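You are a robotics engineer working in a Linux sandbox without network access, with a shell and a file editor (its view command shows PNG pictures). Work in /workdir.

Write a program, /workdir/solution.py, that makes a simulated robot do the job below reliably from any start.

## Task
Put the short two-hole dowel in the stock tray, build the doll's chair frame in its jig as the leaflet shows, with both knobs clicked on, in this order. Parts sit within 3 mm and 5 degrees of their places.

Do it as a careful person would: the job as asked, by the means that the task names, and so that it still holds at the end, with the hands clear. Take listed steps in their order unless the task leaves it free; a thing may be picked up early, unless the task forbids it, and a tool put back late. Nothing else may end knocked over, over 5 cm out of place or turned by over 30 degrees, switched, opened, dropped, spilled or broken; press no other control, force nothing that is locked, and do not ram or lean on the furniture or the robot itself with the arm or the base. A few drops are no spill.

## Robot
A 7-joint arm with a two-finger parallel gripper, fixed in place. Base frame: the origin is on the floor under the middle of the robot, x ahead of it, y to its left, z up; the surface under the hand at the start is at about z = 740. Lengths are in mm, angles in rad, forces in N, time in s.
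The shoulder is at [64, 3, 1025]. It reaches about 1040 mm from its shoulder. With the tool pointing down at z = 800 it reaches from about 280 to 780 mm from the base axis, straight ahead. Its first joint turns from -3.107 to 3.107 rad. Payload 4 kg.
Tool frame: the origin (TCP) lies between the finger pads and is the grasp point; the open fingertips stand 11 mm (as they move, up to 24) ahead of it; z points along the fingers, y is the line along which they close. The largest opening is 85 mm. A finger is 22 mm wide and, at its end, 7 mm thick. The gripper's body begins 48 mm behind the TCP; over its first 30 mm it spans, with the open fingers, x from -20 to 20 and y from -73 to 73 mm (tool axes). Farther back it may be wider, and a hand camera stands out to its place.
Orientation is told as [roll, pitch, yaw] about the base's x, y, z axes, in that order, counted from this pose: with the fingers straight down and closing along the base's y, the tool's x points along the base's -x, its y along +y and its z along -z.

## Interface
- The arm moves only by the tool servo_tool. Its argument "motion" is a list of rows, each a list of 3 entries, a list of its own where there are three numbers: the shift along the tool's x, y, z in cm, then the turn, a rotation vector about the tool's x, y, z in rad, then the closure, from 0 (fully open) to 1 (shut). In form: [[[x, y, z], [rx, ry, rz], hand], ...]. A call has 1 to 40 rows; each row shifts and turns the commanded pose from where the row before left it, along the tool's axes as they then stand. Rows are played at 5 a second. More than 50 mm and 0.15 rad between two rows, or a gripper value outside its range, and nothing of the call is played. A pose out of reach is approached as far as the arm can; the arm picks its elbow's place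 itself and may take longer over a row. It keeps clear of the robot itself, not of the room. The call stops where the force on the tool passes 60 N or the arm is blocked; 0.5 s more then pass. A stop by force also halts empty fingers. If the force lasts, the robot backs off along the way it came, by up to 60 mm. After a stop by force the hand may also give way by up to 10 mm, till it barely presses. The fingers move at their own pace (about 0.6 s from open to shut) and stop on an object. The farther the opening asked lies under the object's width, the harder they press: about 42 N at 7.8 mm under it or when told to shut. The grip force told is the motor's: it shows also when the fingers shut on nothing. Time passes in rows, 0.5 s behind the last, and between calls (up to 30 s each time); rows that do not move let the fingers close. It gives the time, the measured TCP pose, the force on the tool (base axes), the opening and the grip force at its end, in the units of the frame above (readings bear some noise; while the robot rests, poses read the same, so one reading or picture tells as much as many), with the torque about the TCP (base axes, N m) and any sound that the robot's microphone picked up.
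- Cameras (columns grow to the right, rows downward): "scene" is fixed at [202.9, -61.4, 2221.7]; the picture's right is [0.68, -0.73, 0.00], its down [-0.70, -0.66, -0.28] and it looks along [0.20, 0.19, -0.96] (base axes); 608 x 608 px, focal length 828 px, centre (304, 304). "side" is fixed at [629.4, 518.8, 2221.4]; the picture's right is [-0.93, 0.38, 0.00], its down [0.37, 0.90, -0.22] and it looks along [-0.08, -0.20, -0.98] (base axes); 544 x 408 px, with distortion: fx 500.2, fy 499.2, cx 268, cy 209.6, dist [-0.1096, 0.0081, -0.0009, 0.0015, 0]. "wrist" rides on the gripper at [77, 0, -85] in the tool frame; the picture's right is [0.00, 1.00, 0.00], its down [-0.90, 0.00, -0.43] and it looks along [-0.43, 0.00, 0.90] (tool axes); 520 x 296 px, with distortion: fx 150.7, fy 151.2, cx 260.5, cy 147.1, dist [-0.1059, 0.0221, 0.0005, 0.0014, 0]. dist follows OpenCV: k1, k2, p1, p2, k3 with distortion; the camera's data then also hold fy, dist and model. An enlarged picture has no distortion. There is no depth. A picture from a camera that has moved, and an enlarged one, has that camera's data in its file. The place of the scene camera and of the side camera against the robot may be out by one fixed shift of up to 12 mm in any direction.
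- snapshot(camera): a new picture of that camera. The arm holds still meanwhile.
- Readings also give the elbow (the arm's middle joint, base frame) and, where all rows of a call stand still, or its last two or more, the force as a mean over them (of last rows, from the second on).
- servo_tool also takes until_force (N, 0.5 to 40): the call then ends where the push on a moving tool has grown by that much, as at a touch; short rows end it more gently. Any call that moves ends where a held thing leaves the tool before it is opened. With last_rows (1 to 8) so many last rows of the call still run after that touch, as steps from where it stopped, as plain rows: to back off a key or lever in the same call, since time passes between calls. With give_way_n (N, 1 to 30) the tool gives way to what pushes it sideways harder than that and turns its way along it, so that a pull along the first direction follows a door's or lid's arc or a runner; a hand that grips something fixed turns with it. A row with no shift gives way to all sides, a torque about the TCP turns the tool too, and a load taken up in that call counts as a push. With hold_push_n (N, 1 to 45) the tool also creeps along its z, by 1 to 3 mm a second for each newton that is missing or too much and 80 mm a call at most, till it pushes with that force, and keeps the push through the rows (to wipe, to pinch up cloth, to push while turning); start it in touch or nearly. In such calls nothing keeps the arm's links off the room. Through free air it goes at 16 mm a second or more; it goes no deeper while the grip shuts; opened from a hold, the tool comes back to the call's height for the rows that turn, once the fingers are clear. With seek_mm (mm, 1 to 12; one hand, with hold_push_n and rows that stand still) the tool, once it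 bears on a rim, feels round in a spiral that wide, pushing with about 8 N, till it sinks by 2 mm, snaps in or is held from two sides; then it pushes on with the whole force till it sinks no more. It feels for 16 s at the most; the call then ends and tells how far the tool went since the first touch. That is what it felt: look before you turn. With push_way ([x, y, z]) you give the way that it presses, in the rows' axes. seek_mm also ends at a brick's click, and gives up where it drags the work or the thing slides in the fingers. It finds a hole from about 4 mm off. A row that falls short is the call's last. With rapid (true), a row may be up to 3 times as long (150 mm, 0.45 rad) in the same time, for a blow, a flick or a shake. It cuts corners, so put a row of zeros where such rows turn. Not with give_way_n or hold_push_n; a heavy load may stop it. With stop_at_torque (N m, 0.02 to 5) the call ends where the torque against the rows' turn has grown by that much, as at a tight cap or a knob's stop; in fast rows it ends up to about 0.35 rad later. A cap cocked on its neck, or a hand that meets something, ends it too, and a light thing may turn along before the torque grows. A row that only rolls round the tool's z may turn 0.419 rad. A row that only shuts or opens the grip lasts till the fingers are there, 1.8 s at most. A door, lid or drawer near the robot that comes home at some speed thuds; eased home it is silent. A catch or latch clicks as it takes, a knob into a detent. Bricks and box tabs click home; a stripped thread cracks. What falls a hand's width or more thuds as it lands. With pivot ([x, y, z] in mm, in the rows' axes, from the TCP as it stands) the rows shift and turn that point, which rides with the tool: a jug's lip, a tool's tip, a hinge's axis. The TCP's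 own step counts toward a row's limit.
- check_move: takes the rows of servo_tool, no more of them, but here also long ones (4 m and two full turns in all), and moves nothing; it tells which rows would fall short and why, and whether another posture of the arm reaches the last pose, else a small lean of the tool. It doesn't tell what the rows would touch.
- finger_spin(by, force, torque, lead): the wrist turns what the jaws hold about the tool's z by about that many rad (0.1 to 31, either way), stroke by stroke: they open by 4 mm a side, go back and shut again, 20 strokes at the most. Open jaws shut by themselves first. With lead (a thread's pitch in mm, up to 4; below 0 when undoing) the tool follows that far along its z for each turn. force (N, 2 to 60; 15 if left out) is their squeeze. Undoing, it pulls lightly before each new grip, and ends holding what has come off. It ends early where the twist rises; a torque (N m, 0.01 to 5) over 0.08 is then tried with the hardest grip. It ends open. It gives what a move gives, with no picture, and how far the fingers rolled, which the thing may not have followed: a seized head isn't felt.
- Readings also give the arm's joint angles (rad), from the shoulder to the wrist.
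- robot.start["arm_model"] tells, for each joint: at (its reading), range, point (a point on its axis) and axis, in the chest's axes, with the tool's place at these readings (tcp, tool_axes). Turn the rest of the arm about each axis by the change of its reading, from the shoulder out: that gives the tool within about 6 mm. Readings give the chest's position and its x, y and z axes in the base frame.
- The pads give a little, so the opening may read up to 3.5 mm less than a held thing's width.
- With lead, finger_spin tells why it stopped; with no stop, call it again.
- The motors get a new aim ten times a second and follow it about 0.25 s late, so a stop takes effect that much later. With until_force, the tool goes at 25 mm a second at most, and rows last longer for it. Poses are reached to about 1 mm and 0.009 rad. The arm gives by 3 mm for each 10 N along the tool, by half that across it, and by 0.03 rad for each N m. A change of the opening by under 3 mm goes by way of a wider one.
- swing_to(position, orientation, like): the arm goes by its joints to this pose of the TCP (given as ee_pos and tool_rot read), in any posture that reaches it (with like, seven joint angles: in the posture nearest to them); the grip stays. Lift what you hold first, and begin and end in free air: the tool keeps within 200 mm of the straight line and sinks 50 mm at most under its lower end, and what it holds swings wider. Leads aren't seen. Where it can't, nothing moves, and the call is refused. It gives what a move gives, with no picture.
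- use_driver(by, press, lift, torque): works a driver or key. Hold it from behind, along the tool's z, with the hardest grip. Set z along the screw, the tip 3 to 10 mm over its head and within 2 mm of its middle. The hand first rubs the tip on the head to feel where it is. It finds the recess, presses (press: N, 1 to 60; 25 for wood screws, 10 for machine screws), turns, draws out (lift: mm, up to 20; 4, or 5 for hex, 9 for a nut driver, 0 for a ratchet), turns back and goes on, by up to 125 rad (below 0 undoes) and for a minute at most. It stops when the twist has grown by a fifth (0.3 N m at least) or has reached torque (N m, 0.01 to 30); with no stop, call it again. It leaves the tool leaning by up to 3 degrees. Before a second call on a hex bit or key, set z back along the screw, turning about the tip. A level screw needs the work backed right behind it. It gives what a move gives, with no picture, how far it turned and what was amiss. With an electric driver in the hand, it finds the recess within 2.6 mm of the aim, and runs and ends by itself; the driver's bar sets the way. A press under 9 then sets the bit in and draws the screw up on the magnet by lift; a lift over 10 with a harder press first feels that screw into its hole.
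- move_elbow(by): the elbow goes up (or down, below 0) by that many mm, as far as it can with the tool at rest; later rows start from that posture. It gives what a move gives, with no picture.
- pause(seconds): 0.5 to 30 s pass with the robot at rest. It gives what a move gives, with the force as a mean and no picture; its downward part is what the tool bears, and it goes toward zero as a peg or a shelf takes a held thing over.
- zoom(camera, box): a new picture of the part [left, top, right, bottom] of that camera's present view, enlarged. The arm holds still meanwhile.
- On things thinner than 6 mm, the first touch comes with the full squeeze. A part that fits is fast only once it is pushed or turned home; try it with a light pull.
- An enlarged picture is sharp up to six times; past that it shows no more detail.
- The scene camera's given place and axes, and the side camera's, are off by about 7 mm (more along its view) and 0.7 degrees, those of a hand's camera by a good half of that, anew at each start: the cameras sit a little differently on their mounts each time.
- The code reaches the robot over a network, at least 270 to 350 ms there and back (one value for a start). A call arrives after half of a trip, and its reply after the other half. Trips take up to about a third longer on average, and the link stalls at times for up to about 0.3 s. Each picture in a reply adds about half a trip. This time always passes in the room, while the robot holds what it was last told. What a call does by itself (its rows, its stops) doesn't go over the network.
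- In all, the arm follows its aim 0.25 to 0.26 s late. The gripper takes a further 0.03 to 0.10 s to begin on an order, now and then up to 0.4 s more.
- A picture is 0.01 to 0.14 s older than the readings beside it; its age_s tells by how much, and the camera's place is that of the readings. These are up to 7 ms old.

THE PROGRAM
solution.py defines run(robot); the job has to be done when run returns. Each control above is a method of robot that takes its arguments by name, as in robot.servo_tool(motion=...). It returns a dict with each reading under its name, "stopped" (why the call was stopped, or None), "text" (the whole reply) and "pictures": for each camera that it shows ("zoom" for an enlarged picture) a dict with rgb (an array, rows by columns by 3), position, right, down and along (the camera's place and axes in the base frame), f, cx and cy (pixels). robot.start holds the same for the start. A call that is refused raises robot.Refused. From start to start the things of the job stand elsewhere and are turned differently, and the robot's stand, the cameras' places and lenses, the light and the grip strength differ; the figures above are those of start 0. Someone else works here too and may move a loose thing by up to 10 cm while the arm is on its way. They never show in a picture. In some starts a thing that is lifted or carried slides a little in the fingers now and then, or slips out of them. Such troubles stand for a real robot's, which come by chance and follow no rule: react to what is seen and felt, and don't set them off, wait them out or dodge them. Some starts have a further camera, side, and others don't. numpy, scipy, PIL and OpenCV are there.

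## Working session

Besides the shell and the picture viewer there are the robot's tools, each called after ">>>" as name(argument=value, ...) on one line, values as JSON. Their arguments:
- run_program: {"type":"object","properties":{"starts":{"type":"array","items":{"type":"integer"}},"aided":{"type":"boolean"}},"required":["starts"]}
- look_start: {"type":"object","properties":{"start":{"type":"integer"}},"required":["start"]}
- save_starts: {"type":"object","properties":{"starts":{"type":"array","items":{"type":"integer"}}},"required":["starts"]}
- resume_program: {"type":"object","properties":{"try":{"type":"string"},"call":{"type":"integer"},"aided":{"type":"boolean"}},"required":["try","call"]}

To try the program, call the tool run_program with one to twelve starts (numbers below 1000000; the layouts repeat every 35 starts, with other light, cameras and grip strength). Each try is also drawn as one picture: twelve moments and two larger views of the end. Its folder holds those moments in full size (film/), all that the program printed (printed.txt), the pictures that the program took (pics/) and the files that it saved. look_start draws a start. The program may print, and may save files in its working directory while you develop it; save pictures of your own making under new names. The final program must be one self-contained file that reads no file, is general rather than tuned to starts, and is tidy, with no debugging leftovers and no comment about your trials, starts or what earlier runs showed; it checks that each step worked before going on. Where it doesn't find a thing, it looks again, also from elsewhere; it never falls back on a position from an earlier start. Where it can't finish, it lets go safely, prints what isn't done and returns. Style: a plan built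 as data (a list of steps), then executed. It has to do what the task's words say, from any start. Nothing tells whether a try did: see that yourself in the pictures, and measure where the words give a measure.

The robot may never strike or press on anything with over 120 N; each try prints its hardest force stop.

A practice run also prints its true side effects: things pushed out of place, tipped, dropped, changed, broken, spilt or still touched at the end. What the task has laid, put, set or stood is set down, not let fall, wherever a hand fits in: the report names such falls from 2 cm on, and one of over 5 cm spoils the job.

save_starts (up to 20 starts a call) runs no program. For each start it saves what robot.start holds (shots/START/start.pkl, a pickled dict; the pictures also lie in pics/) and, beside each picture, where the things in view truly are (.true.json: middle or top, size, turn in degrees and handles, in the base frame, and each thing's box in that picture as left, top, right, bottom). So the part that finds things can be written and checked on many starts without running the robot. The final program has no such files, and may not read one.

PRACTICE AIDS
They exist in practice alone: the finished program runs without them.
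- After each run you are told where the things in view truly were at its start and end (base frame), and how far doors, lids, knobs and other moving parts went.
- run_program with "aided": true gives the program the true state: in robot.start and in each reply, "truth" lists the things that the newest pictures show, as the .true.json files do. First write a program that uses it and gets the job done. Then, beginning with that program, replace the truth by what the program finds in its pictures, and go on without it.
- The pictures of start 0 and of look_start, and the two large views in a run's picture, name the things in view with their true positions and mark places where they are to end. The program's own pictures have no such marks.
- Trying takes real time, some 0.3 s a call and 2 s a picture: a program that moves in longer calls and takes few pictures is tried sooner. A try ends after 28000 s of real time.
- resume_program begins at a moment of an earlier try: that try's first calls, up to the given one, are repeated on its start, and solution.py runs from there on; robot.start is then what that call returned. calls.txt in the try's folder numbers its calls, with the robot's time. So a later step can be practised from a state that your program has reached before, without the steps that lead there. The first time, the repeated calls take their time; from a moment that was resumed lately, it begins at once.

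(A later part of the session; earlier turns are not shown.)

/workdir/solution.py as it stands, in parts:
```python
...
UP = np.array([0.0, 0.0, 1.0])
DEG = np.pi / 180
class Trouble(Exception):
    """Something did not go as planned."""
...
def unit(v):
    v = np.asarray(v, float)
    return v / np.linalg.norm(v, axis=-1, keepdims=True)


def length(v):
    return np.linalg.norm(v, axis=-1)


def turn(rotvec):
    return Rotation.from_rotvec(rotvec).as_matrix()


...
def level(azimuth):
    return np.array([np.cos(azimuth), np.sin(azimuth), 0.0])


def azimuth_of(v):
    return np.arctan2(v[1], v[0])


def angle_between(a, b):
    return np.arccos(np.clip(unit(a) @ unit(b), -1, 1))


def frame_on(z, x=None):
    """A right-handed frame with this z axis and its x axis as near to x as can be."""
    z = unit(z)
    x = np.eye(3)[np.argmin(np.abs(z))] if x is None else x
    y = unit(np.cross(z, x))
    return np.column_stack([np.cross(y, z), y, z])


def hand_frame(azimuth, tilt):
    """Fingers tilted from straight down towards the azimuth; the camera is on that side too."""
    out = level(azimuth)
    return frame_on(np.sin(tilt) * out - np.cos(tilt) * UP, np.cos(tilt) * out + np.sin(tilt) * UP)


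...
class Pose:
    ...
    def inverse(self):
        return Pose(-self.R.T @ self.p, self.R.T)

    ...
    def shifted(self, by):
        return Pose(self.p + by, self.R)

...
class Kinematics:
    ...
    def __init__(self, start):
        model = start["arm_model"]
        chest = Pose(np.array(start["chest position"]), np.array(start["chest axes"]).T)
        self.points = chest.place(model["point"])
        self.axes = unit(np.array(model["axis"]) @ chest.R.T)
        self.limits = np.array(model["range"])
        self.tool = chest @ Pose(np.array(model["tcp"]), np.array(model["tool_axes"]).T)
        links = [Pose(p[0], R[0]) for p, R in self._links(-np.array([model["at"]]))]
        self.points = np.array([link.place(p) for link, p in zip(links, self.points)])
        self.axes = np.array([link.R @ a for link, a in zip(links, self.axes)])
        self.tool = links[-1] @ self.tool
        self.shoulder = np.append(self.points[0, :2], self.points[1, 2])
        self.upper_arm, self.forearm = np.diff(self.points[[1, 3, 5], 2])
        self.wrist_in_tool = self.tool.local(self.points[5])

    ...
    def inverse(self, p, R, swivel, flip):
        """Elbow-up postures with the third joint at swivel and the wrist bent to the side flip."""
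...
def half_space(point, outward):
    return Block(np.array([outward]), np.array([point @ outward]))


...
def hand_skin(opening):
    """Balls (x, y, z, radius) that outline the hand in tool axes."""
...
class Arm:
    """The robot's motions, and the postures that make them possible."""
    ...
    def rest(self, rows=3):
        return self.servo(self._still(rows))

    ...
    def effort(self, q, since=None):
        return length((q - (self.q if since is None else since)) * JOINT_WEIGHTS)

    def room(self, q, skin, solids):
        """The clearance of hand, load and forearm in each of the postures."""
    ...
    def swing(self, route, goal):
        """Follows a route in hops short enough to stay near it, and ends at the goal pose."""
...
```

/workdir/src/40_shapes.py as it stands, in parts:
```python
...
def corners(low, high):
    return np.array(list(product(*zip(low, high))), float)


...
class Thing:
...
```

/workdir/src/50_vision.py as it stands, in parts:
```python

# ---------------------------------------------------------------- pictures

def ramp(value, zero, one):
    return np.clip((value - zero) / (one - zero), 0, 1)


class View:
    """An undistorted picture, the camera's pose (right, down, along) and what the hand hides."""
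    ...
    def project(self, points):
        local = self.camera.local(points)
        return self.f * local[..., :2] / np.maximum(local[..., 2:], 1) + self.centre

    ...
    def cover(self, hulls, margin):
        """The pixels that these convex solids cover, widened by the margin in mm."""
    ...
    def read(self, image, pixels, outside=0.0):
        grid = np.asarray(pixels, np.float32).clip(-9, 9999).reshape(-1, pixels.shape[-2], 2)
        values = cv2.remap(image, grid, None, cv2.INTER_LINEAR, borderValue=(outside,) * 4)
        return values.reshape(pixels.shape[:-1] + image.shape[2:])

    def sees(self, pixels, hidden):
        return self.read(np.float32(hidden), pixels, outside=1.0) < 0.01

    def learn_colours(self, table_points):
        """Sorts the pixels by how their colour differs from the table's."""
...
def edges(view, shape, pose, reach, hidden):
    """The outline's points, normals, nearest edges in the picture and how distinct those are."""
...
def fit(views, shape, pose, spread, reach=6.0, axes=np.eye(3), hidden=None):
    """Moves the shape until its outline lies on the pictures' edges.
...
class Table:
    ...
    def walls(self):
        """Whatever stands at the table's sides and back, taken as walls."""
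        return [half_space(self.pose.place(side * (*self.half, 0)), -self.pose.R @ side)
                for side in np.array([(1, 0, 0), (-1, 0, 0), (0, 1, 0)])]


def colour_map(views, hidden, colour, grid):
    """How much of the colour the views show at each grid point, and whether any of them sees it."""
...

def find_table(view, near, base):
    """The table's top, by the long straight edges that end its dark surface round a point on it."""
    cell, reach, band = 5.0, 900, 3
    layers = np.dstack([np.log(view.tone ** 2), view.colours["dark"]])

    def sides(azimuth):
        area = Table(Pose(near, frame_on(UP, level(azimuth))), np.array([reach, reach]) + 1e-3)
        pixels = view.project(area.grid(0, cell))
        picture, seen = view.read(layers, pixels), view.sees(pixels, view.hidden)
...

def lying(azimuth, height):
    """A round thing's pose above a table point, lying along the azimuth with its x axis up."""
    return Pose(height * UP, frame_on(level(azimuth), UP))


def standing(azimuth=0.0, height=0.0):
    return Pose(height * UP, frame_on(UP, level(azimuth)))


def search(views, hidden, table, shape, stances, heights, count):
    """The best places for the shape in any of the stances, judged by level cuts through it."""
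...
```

```bash
cd /workdir; python3 - <<'E'
s=open('src/50_vision.py').read()
a=s.index('def find_table'); b=s.index('def lying')
s=s[:a]+'''def rims(view, grid):
    """Where the table's dark surface ends, going right, back, left and forward from the grid's middle."""
    pixels, band = view.project(grid), 3
    picture = view.read(np.dstack([2 * np.log(view.tone), view.colours["dark"]]), pixels)
    seen = view.sees(pixels, view.hidden)
    for quarter in range(4):
        part, known = (np.rot90(image, quarter)[:, len(grid) // 2:] for image in (picture, seen))
        inner, outer = part[:, :-band], part[:, band:]
        step = ramp(length(outer[..., :3] - inner[..., :3]), 0.2, 0.5) * known[:, :-band] * known[:, band:]
        dark_beyond = ndimage.uniform_filter1d(part[..., 3] * known, 16, axis=1, origin=-8)[:, band:]
        yield step * inner[..., 3] * (1 - 0.8 * dark_beyond)


def find_table(views, near, base):
    """The table's top, by the long straight rims round a point on it."""
    cell = 5.0

    def rectangle(azimuth):
        area = Table(Pose(near, frame_on(UP, level(azimuth))), np.array([900.001, 900.001]))
        grid = area.grid(0, cell)
        profiles = np.max([list(rims(view, grid)) for view in views], axis=0).sum(1)
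        profiles[:, :20] = 0
        behind = profiles[1]
        behind[:np.flatnonzero(behind >= 0.45 * behind.max())[-1] - 6] = 0  # the leaflet's foot is a rim too
        right, back, left, front = (profiles.argmax(1) + 1.5) * cell
        middle = area.pose.place(((right - left) / 2, (back - front) / 2, 0))
        size = np.array([right + left, back + front])
        return profiles.max(1).sum(), Table(Pose(middle, area.pose.R), size / 2)

    azimuth = azimuth_of(near - base) - np.pi / 2
    for offsets in (np.arange(-45, 46, 3), np.arange(-2, 2.1, 0.5)):
        azimuth = max(azimuth + offsets * DEG, key=lambda a: rectangle(a)[0])
    return rectangle(azimuth)[1]


def find_leaflet(views, table):
    """The leaflet, by its foot: a straight rim of its width, dark in front and pale behind."""
    cell = 4.0
    grid, hidden = table.grid(0, cell), [view.hidden for view in views]
    pale = colour_map(views, hidden, "pale", grid)[0]
    window = Table(Pose(np.zeros(3), table.pose.R), np.array([260.001, 260.001])).grid(0, cell)
    options = []
    for azimuth in azimuth_of(table.pose.R[:, 0]) + np.arange(-30, 31, 2) * DEG:
        x, y, _ = np.moveaxis(standing(azimuth).local(window), -1, 0)
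        board = (np.abs(x) < 210) & (y > 0) & (y < 30)
        border = (np.abs(x) < 240) & (y > -16) & (y < 12) & ~board
        score = cv2.filter2D(pale, -1, np.float32(board / board.sum() - border / border.sum()))
        options.append((score.max(), standing(azimuth).shifted(grid.reshape(-1, 3)[score.argmax()])))
    score, pose = max(options, key=lambda option: option[0])
    return pose if score > 0.4 else None


def find_holes(views, hidden, pose):
    """Tells a rail from the dowel by its holes; returns the shape and its pose with x along them."""
    rolls = np.arange(0, 360, 4) * DEG
    places = np.array([SOCKET_X, -SOCKET_X, OUTER_HOLE_X, -OUTER_HOLE_X])
    spots = np.array([(0, 0), (0.33, 0), (-0.33, 0), (0, 4), (0, -4), (0, 13), (0, -13)])
    angle, z = np.broadcast_arrays(rolls[:, None, None] + spots[:, 0], places[:, None] + spots[:, 1])
    normals = np.stack([np.cos(angle), np.sin(angle), 0 * z], -1)
    points = pose.place(RAIL_RADIUS * normals + z[..., None] * UP)
    total, count = np.zeros(z.shape[:2]), np.zeros(z.shape[:2])
    for view, mask in zip(views, hidden):
        pixels = view.project(points)
        facing = np.sum(unit(view.camera.p - points) * (normals @ pose.R.T), -1)[..., 0]
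        weight = view.sees(pixels, mask).all(-1) * ramp(facing, 0.35, 0.7) * view.f / length(view.camera.p - pose.p)
        tones = view.read(view.tone[..., 0] ** 2, pixels) + 1
        total += weight * (1 - tones[..., :5].mean(-1) / tones[..., 5:].min(-1)).clip(0)
        count += weight
    total, count = (sums.reshape(2, -1, 2, 2).sum((0, 3)) for sums in (total, count))
    inner, outer = (total / (count + 0.1)).T
    best = ndimage.uniform_filter1d(inner + outer, 3, mode="wrap").argmax()
    if inner[best] < 0.2:
        return BAR, pose
    return RAIL if outer[best] > 0.4 * inner[best] else DOWEL, Pose(pose.p, pose.R @ turn(rolls[best] * UP))


'''+s[b:]
open('src/50_vision.py','w').write(s)
E
cat > src/60_bench.py <<'E'

# ---------------------------------------------------------------- knowing the bench

WHOLE_PICTURE = (0.0, 0.0, 1.0, 1.0)
PAST_THE_FINGERS = (0.2, 0.0, 0.8, 0.58)
SIGHT = unit([-0.1, 0.0, 1.0])  # in tool axes: the middle of what the camera sees past the fingers
ON_TABLE = np.array([8, 8, 1.5, 0, 0, 0.1])
LOOSE = np.array([8, 8, 8, 0.1, 0.1, 0.1])
PARTS = ((BAR, 3), (ROD, 2), (ORANGE_BEAD, 2), (GREEN_BEAD, 2), (SLEEVE, 2), (KNOB, 2))


class Eye:
    """The hand camera."""

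    def __init__(self, robot, arm):
        self.robot, self.arm = robot, arm
        self.lens = robot.start["pictures"]["wrist"]
        self.size = np.array(self.lens["rgb"].shape[1::-1], float)
        axes = frame_on(self.lens["along"], self.lens["right"])
        self.mount = arm.pose.inverse() @ Pose(self.lens["position"], axes)

    @property
    def camera(self):
        return self.arm.pose @ self.mount

    def shoot(self, box):
        picture = self.robot.zoom(camera="wrist", box=(np.tile(self.size, 2) * box).tolist())["pictures"]["zoom"]
        return View(picture, self.camera, self.arm.pose, self.arm.opening)

    def close_up(self, points, margin):
        """A picture that takes in the points with a margin in mm round them."""
        local = self.camera.local(np.reshape(points, (-1, 3)))
        local = local[local[:, 2] > 15]
        local = (local[:, None] + corners((-margin, -margin, 0), (margin, margin, 0))).reshape(-1, 3)
        flat = local[:, :2] / local[:, 2:]
        square = np.minimum(np.sum(flat ** 2, 1, keepdims=True), 3)
        k1, k2 = self.lens["dist"][:2]
        pixels = flat * (1 + k1 * square + k2 * square ** 2) * self.lens["f"] + (self.lens["cx"], self.lens["cy"])
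        low, high = (pixels / self.size).clip(0, 1).min(0), (pixels / self.size).clip(0, 1).max(0)
        half = max((high - low).max() / 2, 1 / 12)
        middle = ((low + high) / 2).clip(half, 1 - half)
        return self.shoot(np.clip([*(middle - half), *(middle + half)], 0, 1))

    def aimed_at(self, target, distance, R):
        return Pose(target - R @ (distance * SIGHT + self.mount.p), R)

    def calibrate(self, views, jig):
        """Finds the camera's true place on the hand, and the jig's, from views of the jig."""
        def guess(x):
            return (self.mount @ Pose(x[:3], turn(x[3:6])),
                    Pose(jig.p + x[6:9], turn(x[9] * UP) @ jig.R))

        fits = [fit([view], JIG, jig, np.array([10, 10, 10, 0.03, 0.03, 0.03]), reach=8) for view in views]
        good = [(view, edges(view, JIG, found.pose, 0.7, view.hidden))
                for view, found in zip(views, fits) if found.support > 0.6]
        if len(good) < 3:
            raise Trouble("the jig is not clear enough in the pictures to calibrate on")

        def misses(x):
            mount, pose = guess(x)
            result = []
            for view, (points, normals, targets, distinct) in good:
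                view.camera = view.tool @ mount
                result.append(distinct * np.sum(normals * (targets - view.project(pose.place(points))), 1))
            return np.concatenate(result + [x[:6] / (8, 8, 8, 0.015, 0.015, 0.015)])

        self.mount, pose = guess(least_squares(misses, np.zeros(10), loss="cauchy", f_scale=0.4, x_scale="jac").x)
        return pose


class Bench:
    """The table and what is on it, and the arm's way round it."""

    def __init__(self, robot):
        self.arm = Arm(robot)
        self.eye = Eye(robot, self.arm)
        self.scene = robot.start["pictures"]["scene"]
        self.table = self.jig = self.tray = None
        self.things = []
        self.headroom = TABLE_Z + 200  # what is not surveyed yet is taken to reach this high

    def solids(self, *ignored):
        solids = [half_space(self.headroom * UP, UP)] + (self.table.walls() if self.table else [])
        return solids + [solid for thing in self.things if thing not in ignored for solid in thing.solids()]

    def travel(self, paths, costs, skin=None):
        """Goes to the start of the best of the paths that the arm can follow; returns its index."""
        skin = hand_skin(self.arm.opening) if skin is None else skin
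        solids = self.solids()
        options = sorted(self.arm.postures(paths),
                         key=lambda o: costs[o[0]] + o[2] + 0.25 * self.arm.effort(o[1][0]))
        for index, postures, _ in options:
            route = self.arm.room(postures[:1], skin, solids)[0] > 10 and self.arm.route(postures[0], skin, solids)
            if route:
                self.arm.swing(route, paths[index][0])
                return index
        raise Trouble("there is no clear way to go")

    def look_from(self, target, distance, slant=0.0, azimuth=None):
        """Brings the camera to look at the target, about as far and as tilted as asked."""
        paths, costs = [], []
        for heading, tilt, stretch in product(np.arange(-180, 180, 15) * DEG, np.arange(-15, 61, 15) * DEG,
                                              (1, 1.25, 1.6)):
            paths.append([self.eye.aimed_at(target, distance * stretch, hand_frame(heading, tilt))])
            astray = 0 if azimuth is None else angle_between(level(heading), level(azimuth))
            costs.append(4 * abs(tilt - slant) + 4 * (stretch - 1) + 3 * astray)
        self.travel(paths, costs)
        self.arm.rest(2)

    def overview(self, box=PAST_THE_FINGERS):
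        view = self.eye.shoot(box)
        view.learn_colours(self.table.grid(0, 8))
        return view

    def masks(self, views, *ignored):
        """What the hand and the known things hide in each view."""
        hulls = [thing.pose.place(hull) for thing in self.things if thing not in ignored
                 for hull in thing.shape.hulls]
        return [view.hidden | view.cover(hulls, 1.0) for view in views]

    def find_bearings(self):
        """Finds table, leaflet and jig from high above the place that the scene camera is aimed at."""
        eye, along = self.scene["position"], self.scene["along"]
        near = eye + along * (TABLE_Z - eye[2]) / along[2]
        base = self.arm.kin.shoulder
        outward = azimuth_of(near - base)
        for reach, sideways in ((460, 0), (400, 0.2), (500, -0.2)):
            views = []
            for tilt in (0.55, 0.2):
                place = base + reach * level(outward + sideways) + (TABLE_Z + 340 - base[2]) * UP
                self.travel([[Pose(place, hand_frame(outward, tilt))]], [0])
                views.append(self.eye.shoot(WHOLE_PICTURE))
                views[-1].learn_colours(Table(Pose(near, np.eye(3)), np.array([220, 220])).grid(0, 10))
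            self.table = find_table(views, near, base)
            leaflet = find_leaflet(views, self.table)
            self.things = [Thing(LEAFLET, leaflet)] if leaflet else []
            jig = self.find_fixture(views, JIG, 22)
            if jig and leaflet and self.table.half.min() > 200:
                self.jig = jig
                self.things.append(jig)
                self.headroom = TABLE_Z + 80
                return views
        raise Trouble("table, leaflet and jig were not found")

    def find_fixture(self, views, shape, height, least=0.35):
        stances = [standing(azimuth) for azimuth in np.arange(0, 180, 3) * DEG]
        found = search(views, self.masks(views), self.table, shape, stances, [height], 1)
        return Thing(shape, found[0][1]) if found and found[0][0] > least else None

    def calibrate(self):
        outward = azimuth_of(self.jig.pose.p - self.arm.kin.shoulder)
        views = []
        for heading, slant in ((-45, 0), (-20, 45), (55, 45), (110, 15)):
            self.look_from(self.jig.pose.place(JIG_HEIGHT * UP), 200, slant * DEG, outward + heading * DEG)
            views.append(self.eye.close_up(self.jig.pose.place(JIG.hulls[0]), 8))
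        self.jig.pose = self.eye.calibrate(views, self.jig.pose)
        self.table.pose.p[2] = self.jig.pose.p[2]

    def survey(self):
        """Pictures that cover the table."""
        views = []
        for x, y in ((-0.62, -0.55), (-0.62, 0.25), (0, -0.1), (0, -0.55), (0.62, -0.55), (0.62, 0.2)):
            self.look_from(self.table.pose.place((*(self.table.half * (x, y)), 0)), 380)
            views.append(self.overview())
        return views

E
cat > dev/rec.py <<'E'

import pickle as _pk
_REC=[]
_shoot=Eye.shoot
def _sh(self,box):
    z=self.robot.zoom(camera="wrist", box=(np.tile(self.size, 2) * box).tolist())["pictures"]["zoom"]
    _REC.append((self.arm.reply,z))
    return View(z, self.camera, self.arm.pose, self.arm.opening)
Eye.shoot=_sh
def _save(robot,**k): _pk.dump((robot.start,_REC,k),open('rec.pkl','wb'))
E
cat > dev/main2.py <<'E'
def run(robot):
    b=Bench(robot)
    try:
        b.find_bearings(); print(b.table.pose.p.round(),b.table.half*2,b.things[0].pose.p.round(),b.jig.pose.p.round(1))
        m0=b.eye.mount
        b.calibrate(); print(b.jig.pose.p.round(2),(b.eye.mount.p-m0.p).round(2),b.arm.reply['t'])
        b.survey(); print(b.arm.reply['t'])
        T={}
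        for t in robot.start['truth']: T[t['name']+('o' if len(T)%2 and 'bead' in t['name'] else '')]=t
        if robot.start['ee_pos'][0]==460.2:
          b.headroom=TABLE_Z+40
          for n,t in T.items():
            if 'centre' not in t: continue
            C=np.array(t['centre']); a=np.radians(t['yaw'])
            pts=[C]
            if n=='knobbed rod': pts=[C+90*level(a+np.pi/2),C-90*level(a+np.pi/2)]
            if n=='four-hole rail': pts=[np.array([751,84,765.])-103*level(-41*DEG)]
            if 'dowel' in n: pts=[C+103*level(a)]
            for P in pts:
              for sl in (0,45):
                b.look_from(P,170 if 'sleeve' not in n else 200,sl*DEG); b.eye.close_up(P,40)
          for sl in (0,45):
                P=b.jig.pose.place((-87.5,0,25)); b.look_from(P,170,sl*DEG); b.eye.close_up(P,40)
    finally: _save(robot)
E
cat src/*.py dev/rec.py dev/main2.py > solution.py
```

```text
(no output)
```

>>> run_program(starts=[0,20], aided=true)

```text
start 0: the program ran to its end; ended at 247 s after 110 calls; force stops 0; side effects: none; picture: runs/009_start0/film.png
truly, at the start (base frame, mm): short two-hole dowel middle [610.0, -92.0, 753.0], turned 136.0 degrees; stock tray inside top [266.0, 287.0, 745.0], turned -51.0 degrees; knobbed rod middle [786.0, 121.0, 758.0], turned 49.0 degrees; four-hole rail middle [751.0, 84.0, 765.0], turned -41.0 degrees; frame bead middle [256.0, 552.0, 751.0], turned 80.0 degrees; frame bead middle [224.0, 465.0, 751.0], turned 151.0 degrees; corded sleeve middle [545.0, 516.0, 774.0], turned 150.0 degrees; knobbed rod middle [820.0, 159.0, 758.0], turned 49.0 degrees; four-hole rail middle [898.0, 217.0, 753.0], turned -51.0 degrees; frame bead middle [400.0, 432.0, 751.0], turned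 -21.0 degrees; frame bead middle [371.0, 389.0, 751.0], turned -126.0 degrees; corded sleeve middle [305.0, 511.0, 774.0], turned -90.0 degrees; end knob middle [335.0, 453.0, 752.0], turned -171.0 degrees; end knob middle [349.0, 655.0, 752.0], turned 67.0 degrees
truly, at the end (base frame, mm): short two-hole dowel middle [610.0, -92.0, 753.0], turned 136.0 degrees; stock tray inside top [266.0, 287.0, 745.0], turned -51.0 degrees; knobbed rod middle [786.0, 121.0, 758.0], turned 49.0 degrees; four-hole rail middle [751.0, 84.0, 765.0], turned -41.0 degrees; frame bead middle [256.0, 552.0, 751.0], turned 80.0 degrees; frame bead middle [224.0, 465.0, 751.0], turned 151.0 degrees; corded sleeve middle [545.0, 516.0, 774.0], turned 150.0 degrees; knobbed rod middle [820.0, 159.0, 758.0], turned 49.0 degrees; four-hole rail middle [898.0, 217.0, 753.0], turned -51.0 degrees; frame bead middle [400.0, 432.0, 751.0], turned -21.0 degrees; frame bead middle [371.0, 389.0, 751.0], turned -126.0 degrees; corded sleeve middle [305.0, 511.0, 774.0], turned -90.0 degrees; end knob middle [335.0, 453.0, 752.0], turned -171.0 degrees; end knob middle [349.0, 655.0, 752.0], turned 67.0 degrees; chair frame leaflet middle [706.0, 559.0, 873.0], turned -44.0 degrees; stock tray middle [266.0, 287.0, 755.0], turned -51.0 degrees
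[506. 294. 740.] [1075.  480.] [ 648. -166.  740.] [533.1 324.1 740. ]
[529.98 318.51 739.22] [-2.98 -0.81  7.62] 41.9
76.9

start 20: the program crashed; ended at 45 s after 17 calls; force stops 0; side effects: none; picture: runs/009_start20/film.png
truly, at the start (base frame, mm): short two-hole dowel middle [340.0, -215.0, 763.0], turned 86.0 degrees; stock tray inside top [349.0, 118.0, 745.0], turned 90.0 degrees; knobbed rod middle [451.0, -369.0, 758.0], turned -6.0 degrees; four-hole rail middle [423.0, -79.0, 753.0], turned -91.0 degrees; frame bead middle [594.0, 14.0, 751.0], turned 6.0 degrees; frame bead middle [558.0, 185.0, 751.0], turned 150.0 degrees; corded sleeve middle [545.0, 238.0, 774.0], turned -49.0 degrees; knobbed rod middle [502.0, -373.0, 758.0], turned -6.0 degrees; four-hole rail middle [581.0, -338.0, 762.0], turned -109.0 degrees; frame bead middle [305.0, 344.0, 751.0], turned 123.0 degrees; frame bead middle [489.0, 228.0, 751.0], turned -6.0 degrees; corded sleeve middle [547.0, 297.0, 774.0], turned -159.0 degrees; end knob middle [437.0, 121.0, 752.0], turned 171.0 degrees; end knob middle [596.0, 349.0, 752.0], turned 97.0 degrees; chair frame leaflet middle [778.0, 30.0, 873.0], turned -99.0 degrees; long dowel rest middle [448.0, -366.0, 748.0], turned -94.0 degrees
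truly, at the end (base frame, mm): short two-hole dowel middle [340.0, -215.0, 763.0], turned 86.0 degrees; stock tray inside top [349.0, 118.0, 745.0], turned 90.0 degrees; knobbed rod middle [451.0, -369.0, 758.0], turned -6.0 degrees; four-hole rail middle [423.0, -79.0, 753.0], turned -91.0 degrees; frame bead middle [594.0, 14.0, 751.0], turned 6.0 degrees; frame bead middle [558.0, 185.0, 751.0], turned 150.0 degrees; corded sleeve middle [545.0, 238.0, 774.0], turned -49.0 degrees; knobbed rod middle [502.0, -373.0, 758.0], turned -6.0 degrees; four-hole rail middle [581.0, -338.0, 762.0], turned -109.0 degrees; frame bead middle [305.0, 344.0, 751.0], turned 123.0 degrees; frame bead middle [489.0, 228.0, 751.0], turned -6.0 degrees; corded sleeve middle [547.0, 297.0, 774.0], turned -159.0 degrees; end knob middle [437.0, 121.0, 752.0], turned 171.0 degrees; end knob middle [596.0, 349.0, 752.0], turned 97.0 degrees; long dowel rest middle [448.0, -366.0, 748.0], turned -94.0 degrees; chair frame leaflet middle [778.0, 30.0, 873.0], turned -99.0 degrees
[659. -55. 740.] [1085.  550.] [684.  32. 740.] [492.1 -60.8 740. ]
Traceback (most recent call last):
  File "solution.py", line 1001, in run
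    b.calibrate(); print(b.jig.pose.p.round(2),(b.eye.mount.p-m0.p).round(2),b.arm.reply['t'])
    ~~~~~~~~~~~^^
  File "solution.py", line 975, in calibrate
    self.jig.pose = self.eye.calibrate(views, self.jig.pose)
                    ~~~~~~~~~~~~~~~~~~^^^^^^^^^^^^^^^^^^^^^^
  File "solution.py", line 876, in calibrate
    raise Trouble("the jig is not clear enough in the pictures to calibrate on")
<run_path>.Trouble: the jig is not clear enough in the pictures to calibrate on
```

```bash
cd /workdir && wc -l src/*.py dev/*.py && ls runs
```

```text
   96 src/00_head.py
   61 src/10_kin.py
   94 src/20_room.py
  153 src/30_arm.py
   96 src/40_shapes.py
  319 src/50_vision.py
  166 src/60_bench.py
   45 dev/ba0.py
   13 dev/base0.py
   31 dev/colours.py
   28 dev/common.py
   20 dev/gripview.py
   28 dev/lay.py
   24 dev/main2.py
   10 dev/rec.py
   19 dev/survey_main.py
 1203 total
003_start0
004_start33
005_start33
006_start33
007_start0
007_start16
007_start29
007_start8
009_start0
009_start20
```

```bash
cd /workdir && cat src/00_head.py src/10_kin.py src/20_room.py src/30_arm.py
```

```text
"""Puts the two-hole dowel in the stock tray and builds the doll's chair frame in its jig.

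The hand camera surveys the table and is calibrated on the jig. The job is a list of steps (PLAN).
Each step finds its part afresh, chooses a clear grip, measures the part in the fingers and checks
the result. Lengths are in mm, angles in rad.
"""
from dataclasses import dataclass, field, replace
from itertools import product

import cv2
import numpy as np
from scipy import ndimage
from scipy.optimize import least_squares
from scipy.spatial.transform import Rotation

UP = np.array([0.0, 0.0, 1.0])
DEG = np.pi / 180


class Trouble(Exception):
    """Something did not go as planned."""


# ---------------------------------------------------------------- geometry

def unit(v):
    v = np.asarray(v, float)
    return v / np.linalg.norm(v, axis=-1, keepdims=True)


def length(v):
    return np.linalg.norm(v, axis=-1)


def turn(rotvec):
    return Rotation.from_rotvec(rotvec).as_matrix()


def rotvec_of(matrix):
    return Rotation.from_matrix(matrix).as_rotvec()


def level(azimuth):
    return np.array([np.cos(azimuth), np.sin(azimuth), 0.0])


def azimuth_of(v):
    return np.arctan2(v[1], v[0])


def angle_between(a, b):
    return np.arccos(np.clip(unit(a) @ unit(b), -1, 1))


def frame_on(z, x=None):
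    """A right-handed frame with this z axis and its x axis as near to x as can be."""
    z = unit(z)
    x = np.eye(3)[np.argmin(np.abs(z))] if x is None else x
    y = unit(np.cross(z, x))
    return np.column_stack([np.cross(y, z), y, z])


def hand_frame(azimuth, tilt):
    """Fingers tilted from straight down towards the azimuth; the camera is on that side too."""
    out = level(azimuth)
    return frame_on(np.sin(tilt) * out - np.cos(tilt) * UP, np.cos(tilt) * out + np.sin(tilt) * UP)


@dataclass
class Pose:
    p: np.ndarray
    R: np.ndarray

    def __matmul__(self, other):
        return Pose(self.p + self.R @ other.p, self.R @ other.R)

    def inverse(self):
        return Pose(-self.R.T @ self.p, self.R.T)

    def place(self, local):
        return self.p + np.asarray(local) @ self.R.T

    def local(self, points):
        return (np.asarray(points) - self.p) @ self.R

    def shifted(self, by):
        return Pose(self.p + by, self.R)

    def towards(self, other, share):
        swing = rotvec_of(self.R.T @ other.R)
        return Pose(self.p + share * (other.p - self.p), self.R @ turn(share * swing))

    @property
    def axis(self):
        return self.R[:, 2]


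# ---------------------------------------------------------------- the arm's kinematics

class Kinematics:
    """Forward and inverse kinematics of many postures at once, from the robot's own arm model."""

    def __init__(self, start):
        model = start["arm_model"]
        chest = Pose(np.array(start["chest position"]), np.array(start["chest axes"]).T)
        self.points = chest.place(model["point"])
        self.axes = unit(np.array(model["axis"]) @ chest.R.T)
        self.limits = np.array(model["range"])
        self.tool = chest @ Pose(np.array(model["tcp"]), np.array(model["tool_axes"]).T)
        links = [Pose(p[0], R[0]) for p, R in self._links(-np.array([model["at"]]))]
        self.points = np.array([link.place(p) for link, p in zip(links, self.points)])
        self.axes = np.array([link.R @ a for link, a in zip(links, self.axes)])
        self.tool = links[-1] @ self.tool
        self.shoulder = np.append(self.points[0, :2], self.points[1, 2])
        self.upper_arm, self.forearm = np.diff(self.points[[1, 3, 5], 2])
        self.wrist_in_tool = self.tool.local(self.points[5])

    def _links(self, q):
        p, R = np.zeros((len(q), 3)), np.tile(np.eye(3), (len(q), 1, 1))
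        for point, axis, angle in zip(self.points, self.axes, q.T):
            step = turn(angle[:, None] * axis)
            p = p + np.einsum("nij,nj->ni", R, point - step @ point)
            R = R @ step
            yield p, R

    def forward(self, q):
        """The tool's places and axes, and the elbow's places."""
        links = list(self._links(q))
        p, R = links[-1]
        return p + R @ self.tool.p, R @ self.tool.R, links[3][0] + links[3][1] @ self.points[3]

    def inverse(self, p, R, swivel, flip):
        """Elbow-up postures with the third joint at swivel and the wrist bent to the side flip."""
        wrist = p + R @ self.wrist_in_tool
        aim = wrist - self.shoulder
        a, b = self.upper_arm, self.forearm
        for _ in range(5):
            q4 = np.arccos(np.clip((length(aim) ** 2 - a * a - b * b) / (2 * a * b), -1, 1))
            x, y, z = b * np.sin(q4) * np.cos(swivel), -b * np.sin(q4) * np.sin(swivel), a + b * np.cos(q4)
            q2 = np.arccos(np.clip(aim[:, 2] / np.hypot(x, z), -1, 1)) - np.arctan2(x, z)
            q1 = np.arctan2(aim[:, 1], aim[:, 0]) - np.arctan2(y, x * np.cos(q2) + z * np.sin(q2))
            q = np.column_stack([q1, q2, np.broadcast_to(swivel, q1.shape), q4])
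            shift, forearm = list(self._links(q))[-1]
            miss = wrist - shift - forearm @ self.points[5]
            aim = aim + miss
        M = forearm.transpose(0, 2, 1) @ R @ self.tool.R.T
        q = np.column_stack([q, -np.arctan2(flip * M[:, 1, 2], flip * M[:, 0, 2]),
                             flip * np.arccos(np.clip(M[:, 2, 2], -1, 1)),
                             -np.arctan2(flip * M[:, 2, 1], -flip * M[:, 2, 0])])
        q[length(miss) > 3] = np.nan
        return q

    def slack(self, q):
        """How far each posture is from a joint's end, a stretched elbow and a straight wrist."""
        ends = np.minimum(q - self.limits[:, 0], self.limits[:, 1] - q).min(-1)
        return np.nan_to_num(np.minimum(ends, np.minimum(q[..., 3] - 0.15, np.abs(q[..., 5]))), nan=-1)


# ---------------------------------------------------------------- solids and the hand's shape

@dataclass
class Block:
    """A convex solid: the points on the inner side of all its planes."""
    normals: np.ndarray
    offsets: np.ndarray

    @classmethod
    def box(cls, pose, low, high):
        normals = np.vstack([pose.R.T, -pose.R.T])
        return cls(normals, normals @ pose.p + np.concatenate([high, np.negative(low)]))

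    def cut(self, point, normal):
        return Block(np.vstack([self.normals, normal]), np.append(self.offsets, point @ normal))

    def distance(self, points):
        return (points @ self.normals.T - self.offsets).max(-1)


@dataclass
class Drum:
    """A cylinder about the pose's z axis."""
    pose: Pose
    radius: float
    low: float
    high: float

    def distance(self, points):
        x, y, z = np.moveaxis(self.pose.local(points), -1, 0)
        side, end = np.hypot(x, y) - self.radius, np.maximum(z - self.high, self.low - z)
        return np.where((side > 0) & (end > 0), np.hypot(side, end), np.maximum(side, end))


def half_space(point, outward):
    return Block(np.array([outward]), np.array([point @ outward]))


ORIGIN = Pose(np.zeros(3), np.eye(3))
MAX_OPENING = 85.0
PAD_HALF_WIDTH = 11.0


def fingertip(opening):
    """How far the fingertips stand ahead of the TCP."""
    return 24 - 57 * (1 - np.sqrt(1 - ((opening / 2 - 6.7) / 57) ** 2))


def finger_boxes(opening):
    """Pad, finger and knuckle of both fingers, as pairs of corners in tool axes."""
    y, tip = opening / 2, fingertip(opening)
    boxes = [((-11, y, tip - 38), (11, y + 7, tip)),
             ((-8, y + 7, tip - 40), (8, y + 14, tip - 7)),
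             ((-18, y, tip - 56), (18, y + 31, tip - 39))]
    return boxes + [((a[0], -b[1], a[2]), (b[0], -a[1], b[2])) for a, b in boxes]


def box_skin(low, high, spacing, radius):
    ticks = [np.linspace(a, b, int(np.ceil((b - a) / spacing)) + 1) for a, b in zip(low, high)]
    points = np.array(list(product(*ticks)))
    points = points[(np.isclose(points, low) | np.isclose(points, high)).any(1)]
    return np.column_stack([points, np.full(len(points), radius)])


HAND_BODY = np.vstack([
    box_skin((-19, -38, -103), (19, 38, -48), 16, 2),
    box_skin((-56, -17, -122), (-33, 17, -83), 14, 2),
    box_skin((64, -15, -117), (100, 15, -82), 13, 2),
    box_skin((36, -45, -167), (78, 45, -137), 18, 3),
    [(50, 0, -110, 12), (0, 0, -122, 43), (0, 0, -150, 44), (0, 0, -180, 44), (0, 0, -215, 48),
     (0, 0, -250, 58), (0, 0, -280, 68), (0, 0, -310, 72)]])


def hand_skin(opening):
    """Balls (x, y, z, radius) that outline the hand in tool axes."""
    knuckle, crank = np.array([opening / 2 + 25, fingertip(opening) - 48]), np.array([63, -80])
    links = [(x, side * y, z, 8) for y, z in np.linspace(knuckle, crank, 6)
             for x in (-8, 8) for side in (-1, 1)]
    return np.vstack([box_skin(low, high, 11, 0) for low, high in finger_boxes(opening)]
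                     + [links, HAND_BODY])


def clearance(p, R, skin, solids):
    """For each pose (p, R), the least distance between the skin and the solids."""
    points = p[:, None] + skin[:, :3] @ R.transpose(0, 2, 1)
    reach = (length(skin[:, :3]) + skin[:, 3]).max() + 60
    least = np.full(len(p), 60.0)
    for solid in solids:
        near = solid.distance(p) < reach
        if near.any():
            least[near] = np.minimum(least[near], (solid.distance(points[near]) - skin[:, 3]).min(1))
    return least


# ---------------------------------------------------------------- moving the arm

DOWNWARD = np.diag([-1.0, 1.0, -1.0])
SWIVELS = (0.0, 0.5, -0.5, 1.0, -1.0)
JOINT_SLACK = 0.16
JOINT_WEIGHTS = np.array([1.5, 1.5, 1.0, 1.0, 0.6, 0.8, 0.5])
LINK_RADIUS = 65.0
TRAVEL_MARGIN = 22.0


class Arm:
    """The robot's motions, and the postures that make them possible."""

    def __init__(self, robot):
        self.robot = robot
        self.kin = Kinematics(robot.start)
        self.closure = 0.0
        self._note(robot.start)

    def _note(self, reply):
        self.reply = reply
        self.pose = Pose(np.array(reply["ee_pos"]),
                         Rotation.from_euler("xyz", reply["tool_rot"]).as_matrix() @ DOWNWARD)
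        self.q = np.array(reply["joint angles"])
        self.opening = reply["grip_width"]
        return reply

    @property
    def force(self):
        return np.array(self.reply.get("mean force", self.reply["ft_force"]))

    def _rows(self, start, goal, step):
        swing = rotvec_of(start.R.T @ goal.R)
        count = int(max(1, np.ceil(length(goal.p - start.p) / step), np.ceil(length(swing) / 0.1)))
        shift = (goal.p - start.p) / count / 10
        return [[(shift @ start.R @ turn(swing * i / count)).tolist(), (swing / count).tolist(), self.closure]
                for i in range(count)]

    def _still(self, count):
        return [[[0, 0, 0], [0, 0, 0], self.closure]] * count

    def servo(self, rows, **options):
        return self._note(self.robot.servo_tool(motion=rows, **options))

    def rest(self, rows=3):
        return self.servo(self._still(rows))

    def grip(self, opening):
        self.closure = float(np.clip(1 - opening / MAX_OPENING, 0, 1))
        return self.servo(self._still(2))

    def move(self, *goals, step=30.0):
        """Straight lines through free air."""
        rows = [row for a, b in zip((self.pose,) + goals, goals) for row in self._rows(a, b, step)]
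        rows += self._still(2)
        for first in range(0, len(rows), 40):
            if self.servo(rows[first:first + 40])["stopped"]:
                raise Trouble("a move was stopped: %s" % self.reply["stopped"])
        if length(self.pose.p - goals[-1].p) > 6:
            raise Trouble("a move fell short")

    def settle(self, goal, within=0.3):
        """Goes to the goal and takes out what the servo misses it by."""
        for _ in range(3):
            if length(goal.p - self.pose.p) < within and length(rotvec_of(self.pose.R.T @ goal.R)) < 0.004:
                return
            self.move(goal)

    def feel(self, goal, force, step):
        """Moves towards the goal until the push has grown by force; tells whether it touched."""
        rows = self._rows(self.pose, goal, step)
        for first in range(0, len(rows), 40):
            if self.servo(rows[first:first + 40], until_force=force)["stopped"]:
                return True
        return False

    def postures(self, paths):
        """For each path (equally many poses): its smoothest postures on either side of the wrist.

        Returns the path's index, the postures along it and a cost, for all that the arm can follow.
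        """
        p = np.array([[pose.p for pose in path] for path in paths])
        R = np.array([[pose.R for pose in path] for path in paths])
        found = []
        for flip in (1, -1):
            q = np.array([self.kin.inverse(p.reshape(-1, 3), R.reshape(-1, 3, 3), swivel, flip)
                          for swivel in SWIVELS]).reshape(len(SWIVELS), *p.shape[:2], 7)
            slack = self.kin.slack(q).min(-1)
            jump = np.nan_to_num(np.abs(np.diff(q, axis=2)), nan=9).max((2, 3), initial=0)
            cost = 3 * np.maximum(0, 0.6 - slack) + 0.6 * np.abs(SWIVELS)[:, None]
            cost[(slack < JOINT_SLACK) | (jump > 0.9)] = np.inf
            for index, best in enumerate(cost.argmin(0)):
                if np.isfinite(cost[best, index]):
                    found.append((index, q[best, index], cost[best, index]))
        return found

    def effort(self, q, since=None):
        return length((q - (self.q if since is None else since)) * JOINT_WEIGHTS)

    def room(self, q, skin, solids):
        """The clearance of hand, load and forearm in each of the postures."""
        p, R, elbow = self.kin.forward(q)
        wrist = p + R @ self.kin.wrist_in_tool
        forearm = np.linspace(wrist, elbow, 5, axis=1)
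        links = np.min([solid.distance(forearm).min(1) for solid in solids], axis=0) - LINK_RADIUS
        body = np.min(length(np.linspace(p, wrist, 4, axis=1)[..., :2] - self.kin.shoulder[:2]), axis=1) - 150
        return np.minimum.reduce([clearance(p, R, skin, solids), links, body])

    def _sweep(self, a, b):
        ends = self.kin.forward(np.array([a, b]))[0]
        count = int(max(length(ends[1] - ends[0]) / 25, np.abs(b - a).max() / 0.08)) + 3
        return np.linspace(a, b, count)

    def route(self, goal, skin, solids):
        """Postures that lead to the goal posture, raised at the shoulder as far as the room needs."""
        ends = self.room(np.array([self.q, goal]), skin, solids)
        shoulder = np.eye(7)[1]

        def clear(a, b, margin):
            return self.room(self._sweep(a, b), skin, solids).min() >= min(TRAVEL_MARGIN, margin)

        lifts = sorted(product((0, 0.12, 0.25, 0.4, 0.6), repeat=2),
                       key=lambda pair: sum(pair) + 0.3 * np.count_nonzero(pair))
        for margin in (TRAVEL_MARGIN, 10):
            for up, down in lifts:
                a, b = self.q - up * shoulder * np.sign(self.q[1]), goal - down * shoulder
                least = min([margin] + [room - 2 for room, lift in zip(ends, (up, down)) if not lift])
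                if (least >= 8 and clear(a, b, least) and clear(self.q, a, min(margin, ends[0] - 2))
                        and clear(b, goal, min(margin, ends[1] - 2))):
                    return [q for q, used in ((a, up), (b, down), (goal, True)) if used]
        return None

    def swing(self, route, goal):
        """Follows a route in hops short enough to stay near it, and ends at the goal pose."""
        pending = list(route)
        while pending:
            p, R, _ = self.kin.forward(self._sweep(self.q, pending[0]))
            off_line = length(p - np.linspace(p[0], p[-1], len(p))).max()
            if off_line > 150 or p[:, 2].min() < min(p[0, 2], p[-1, 2]) - 35:
                pending.insert(0, (self.q + pending[0]) / 2)
                continue
            q = pending.pop(0)
            hop = Pose(p[-1], R[-1]) if pending else goal
            try:
                self._note(self.robot.swing_to(
                    position=hop.p.tolist(), like=q.tolist(),
                    orientation=Rotation.from_matrix(hop.R @ DOWNWARD).as_euler("xyz").tolist()))
            except self.robot.Refused as why:
                raise Trouble("a swing was refused: %s" % why)
            if self.reply["stopped"]:
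                raise Trouble("a swing was stopped: %s" % self.reply["stopped"])
```

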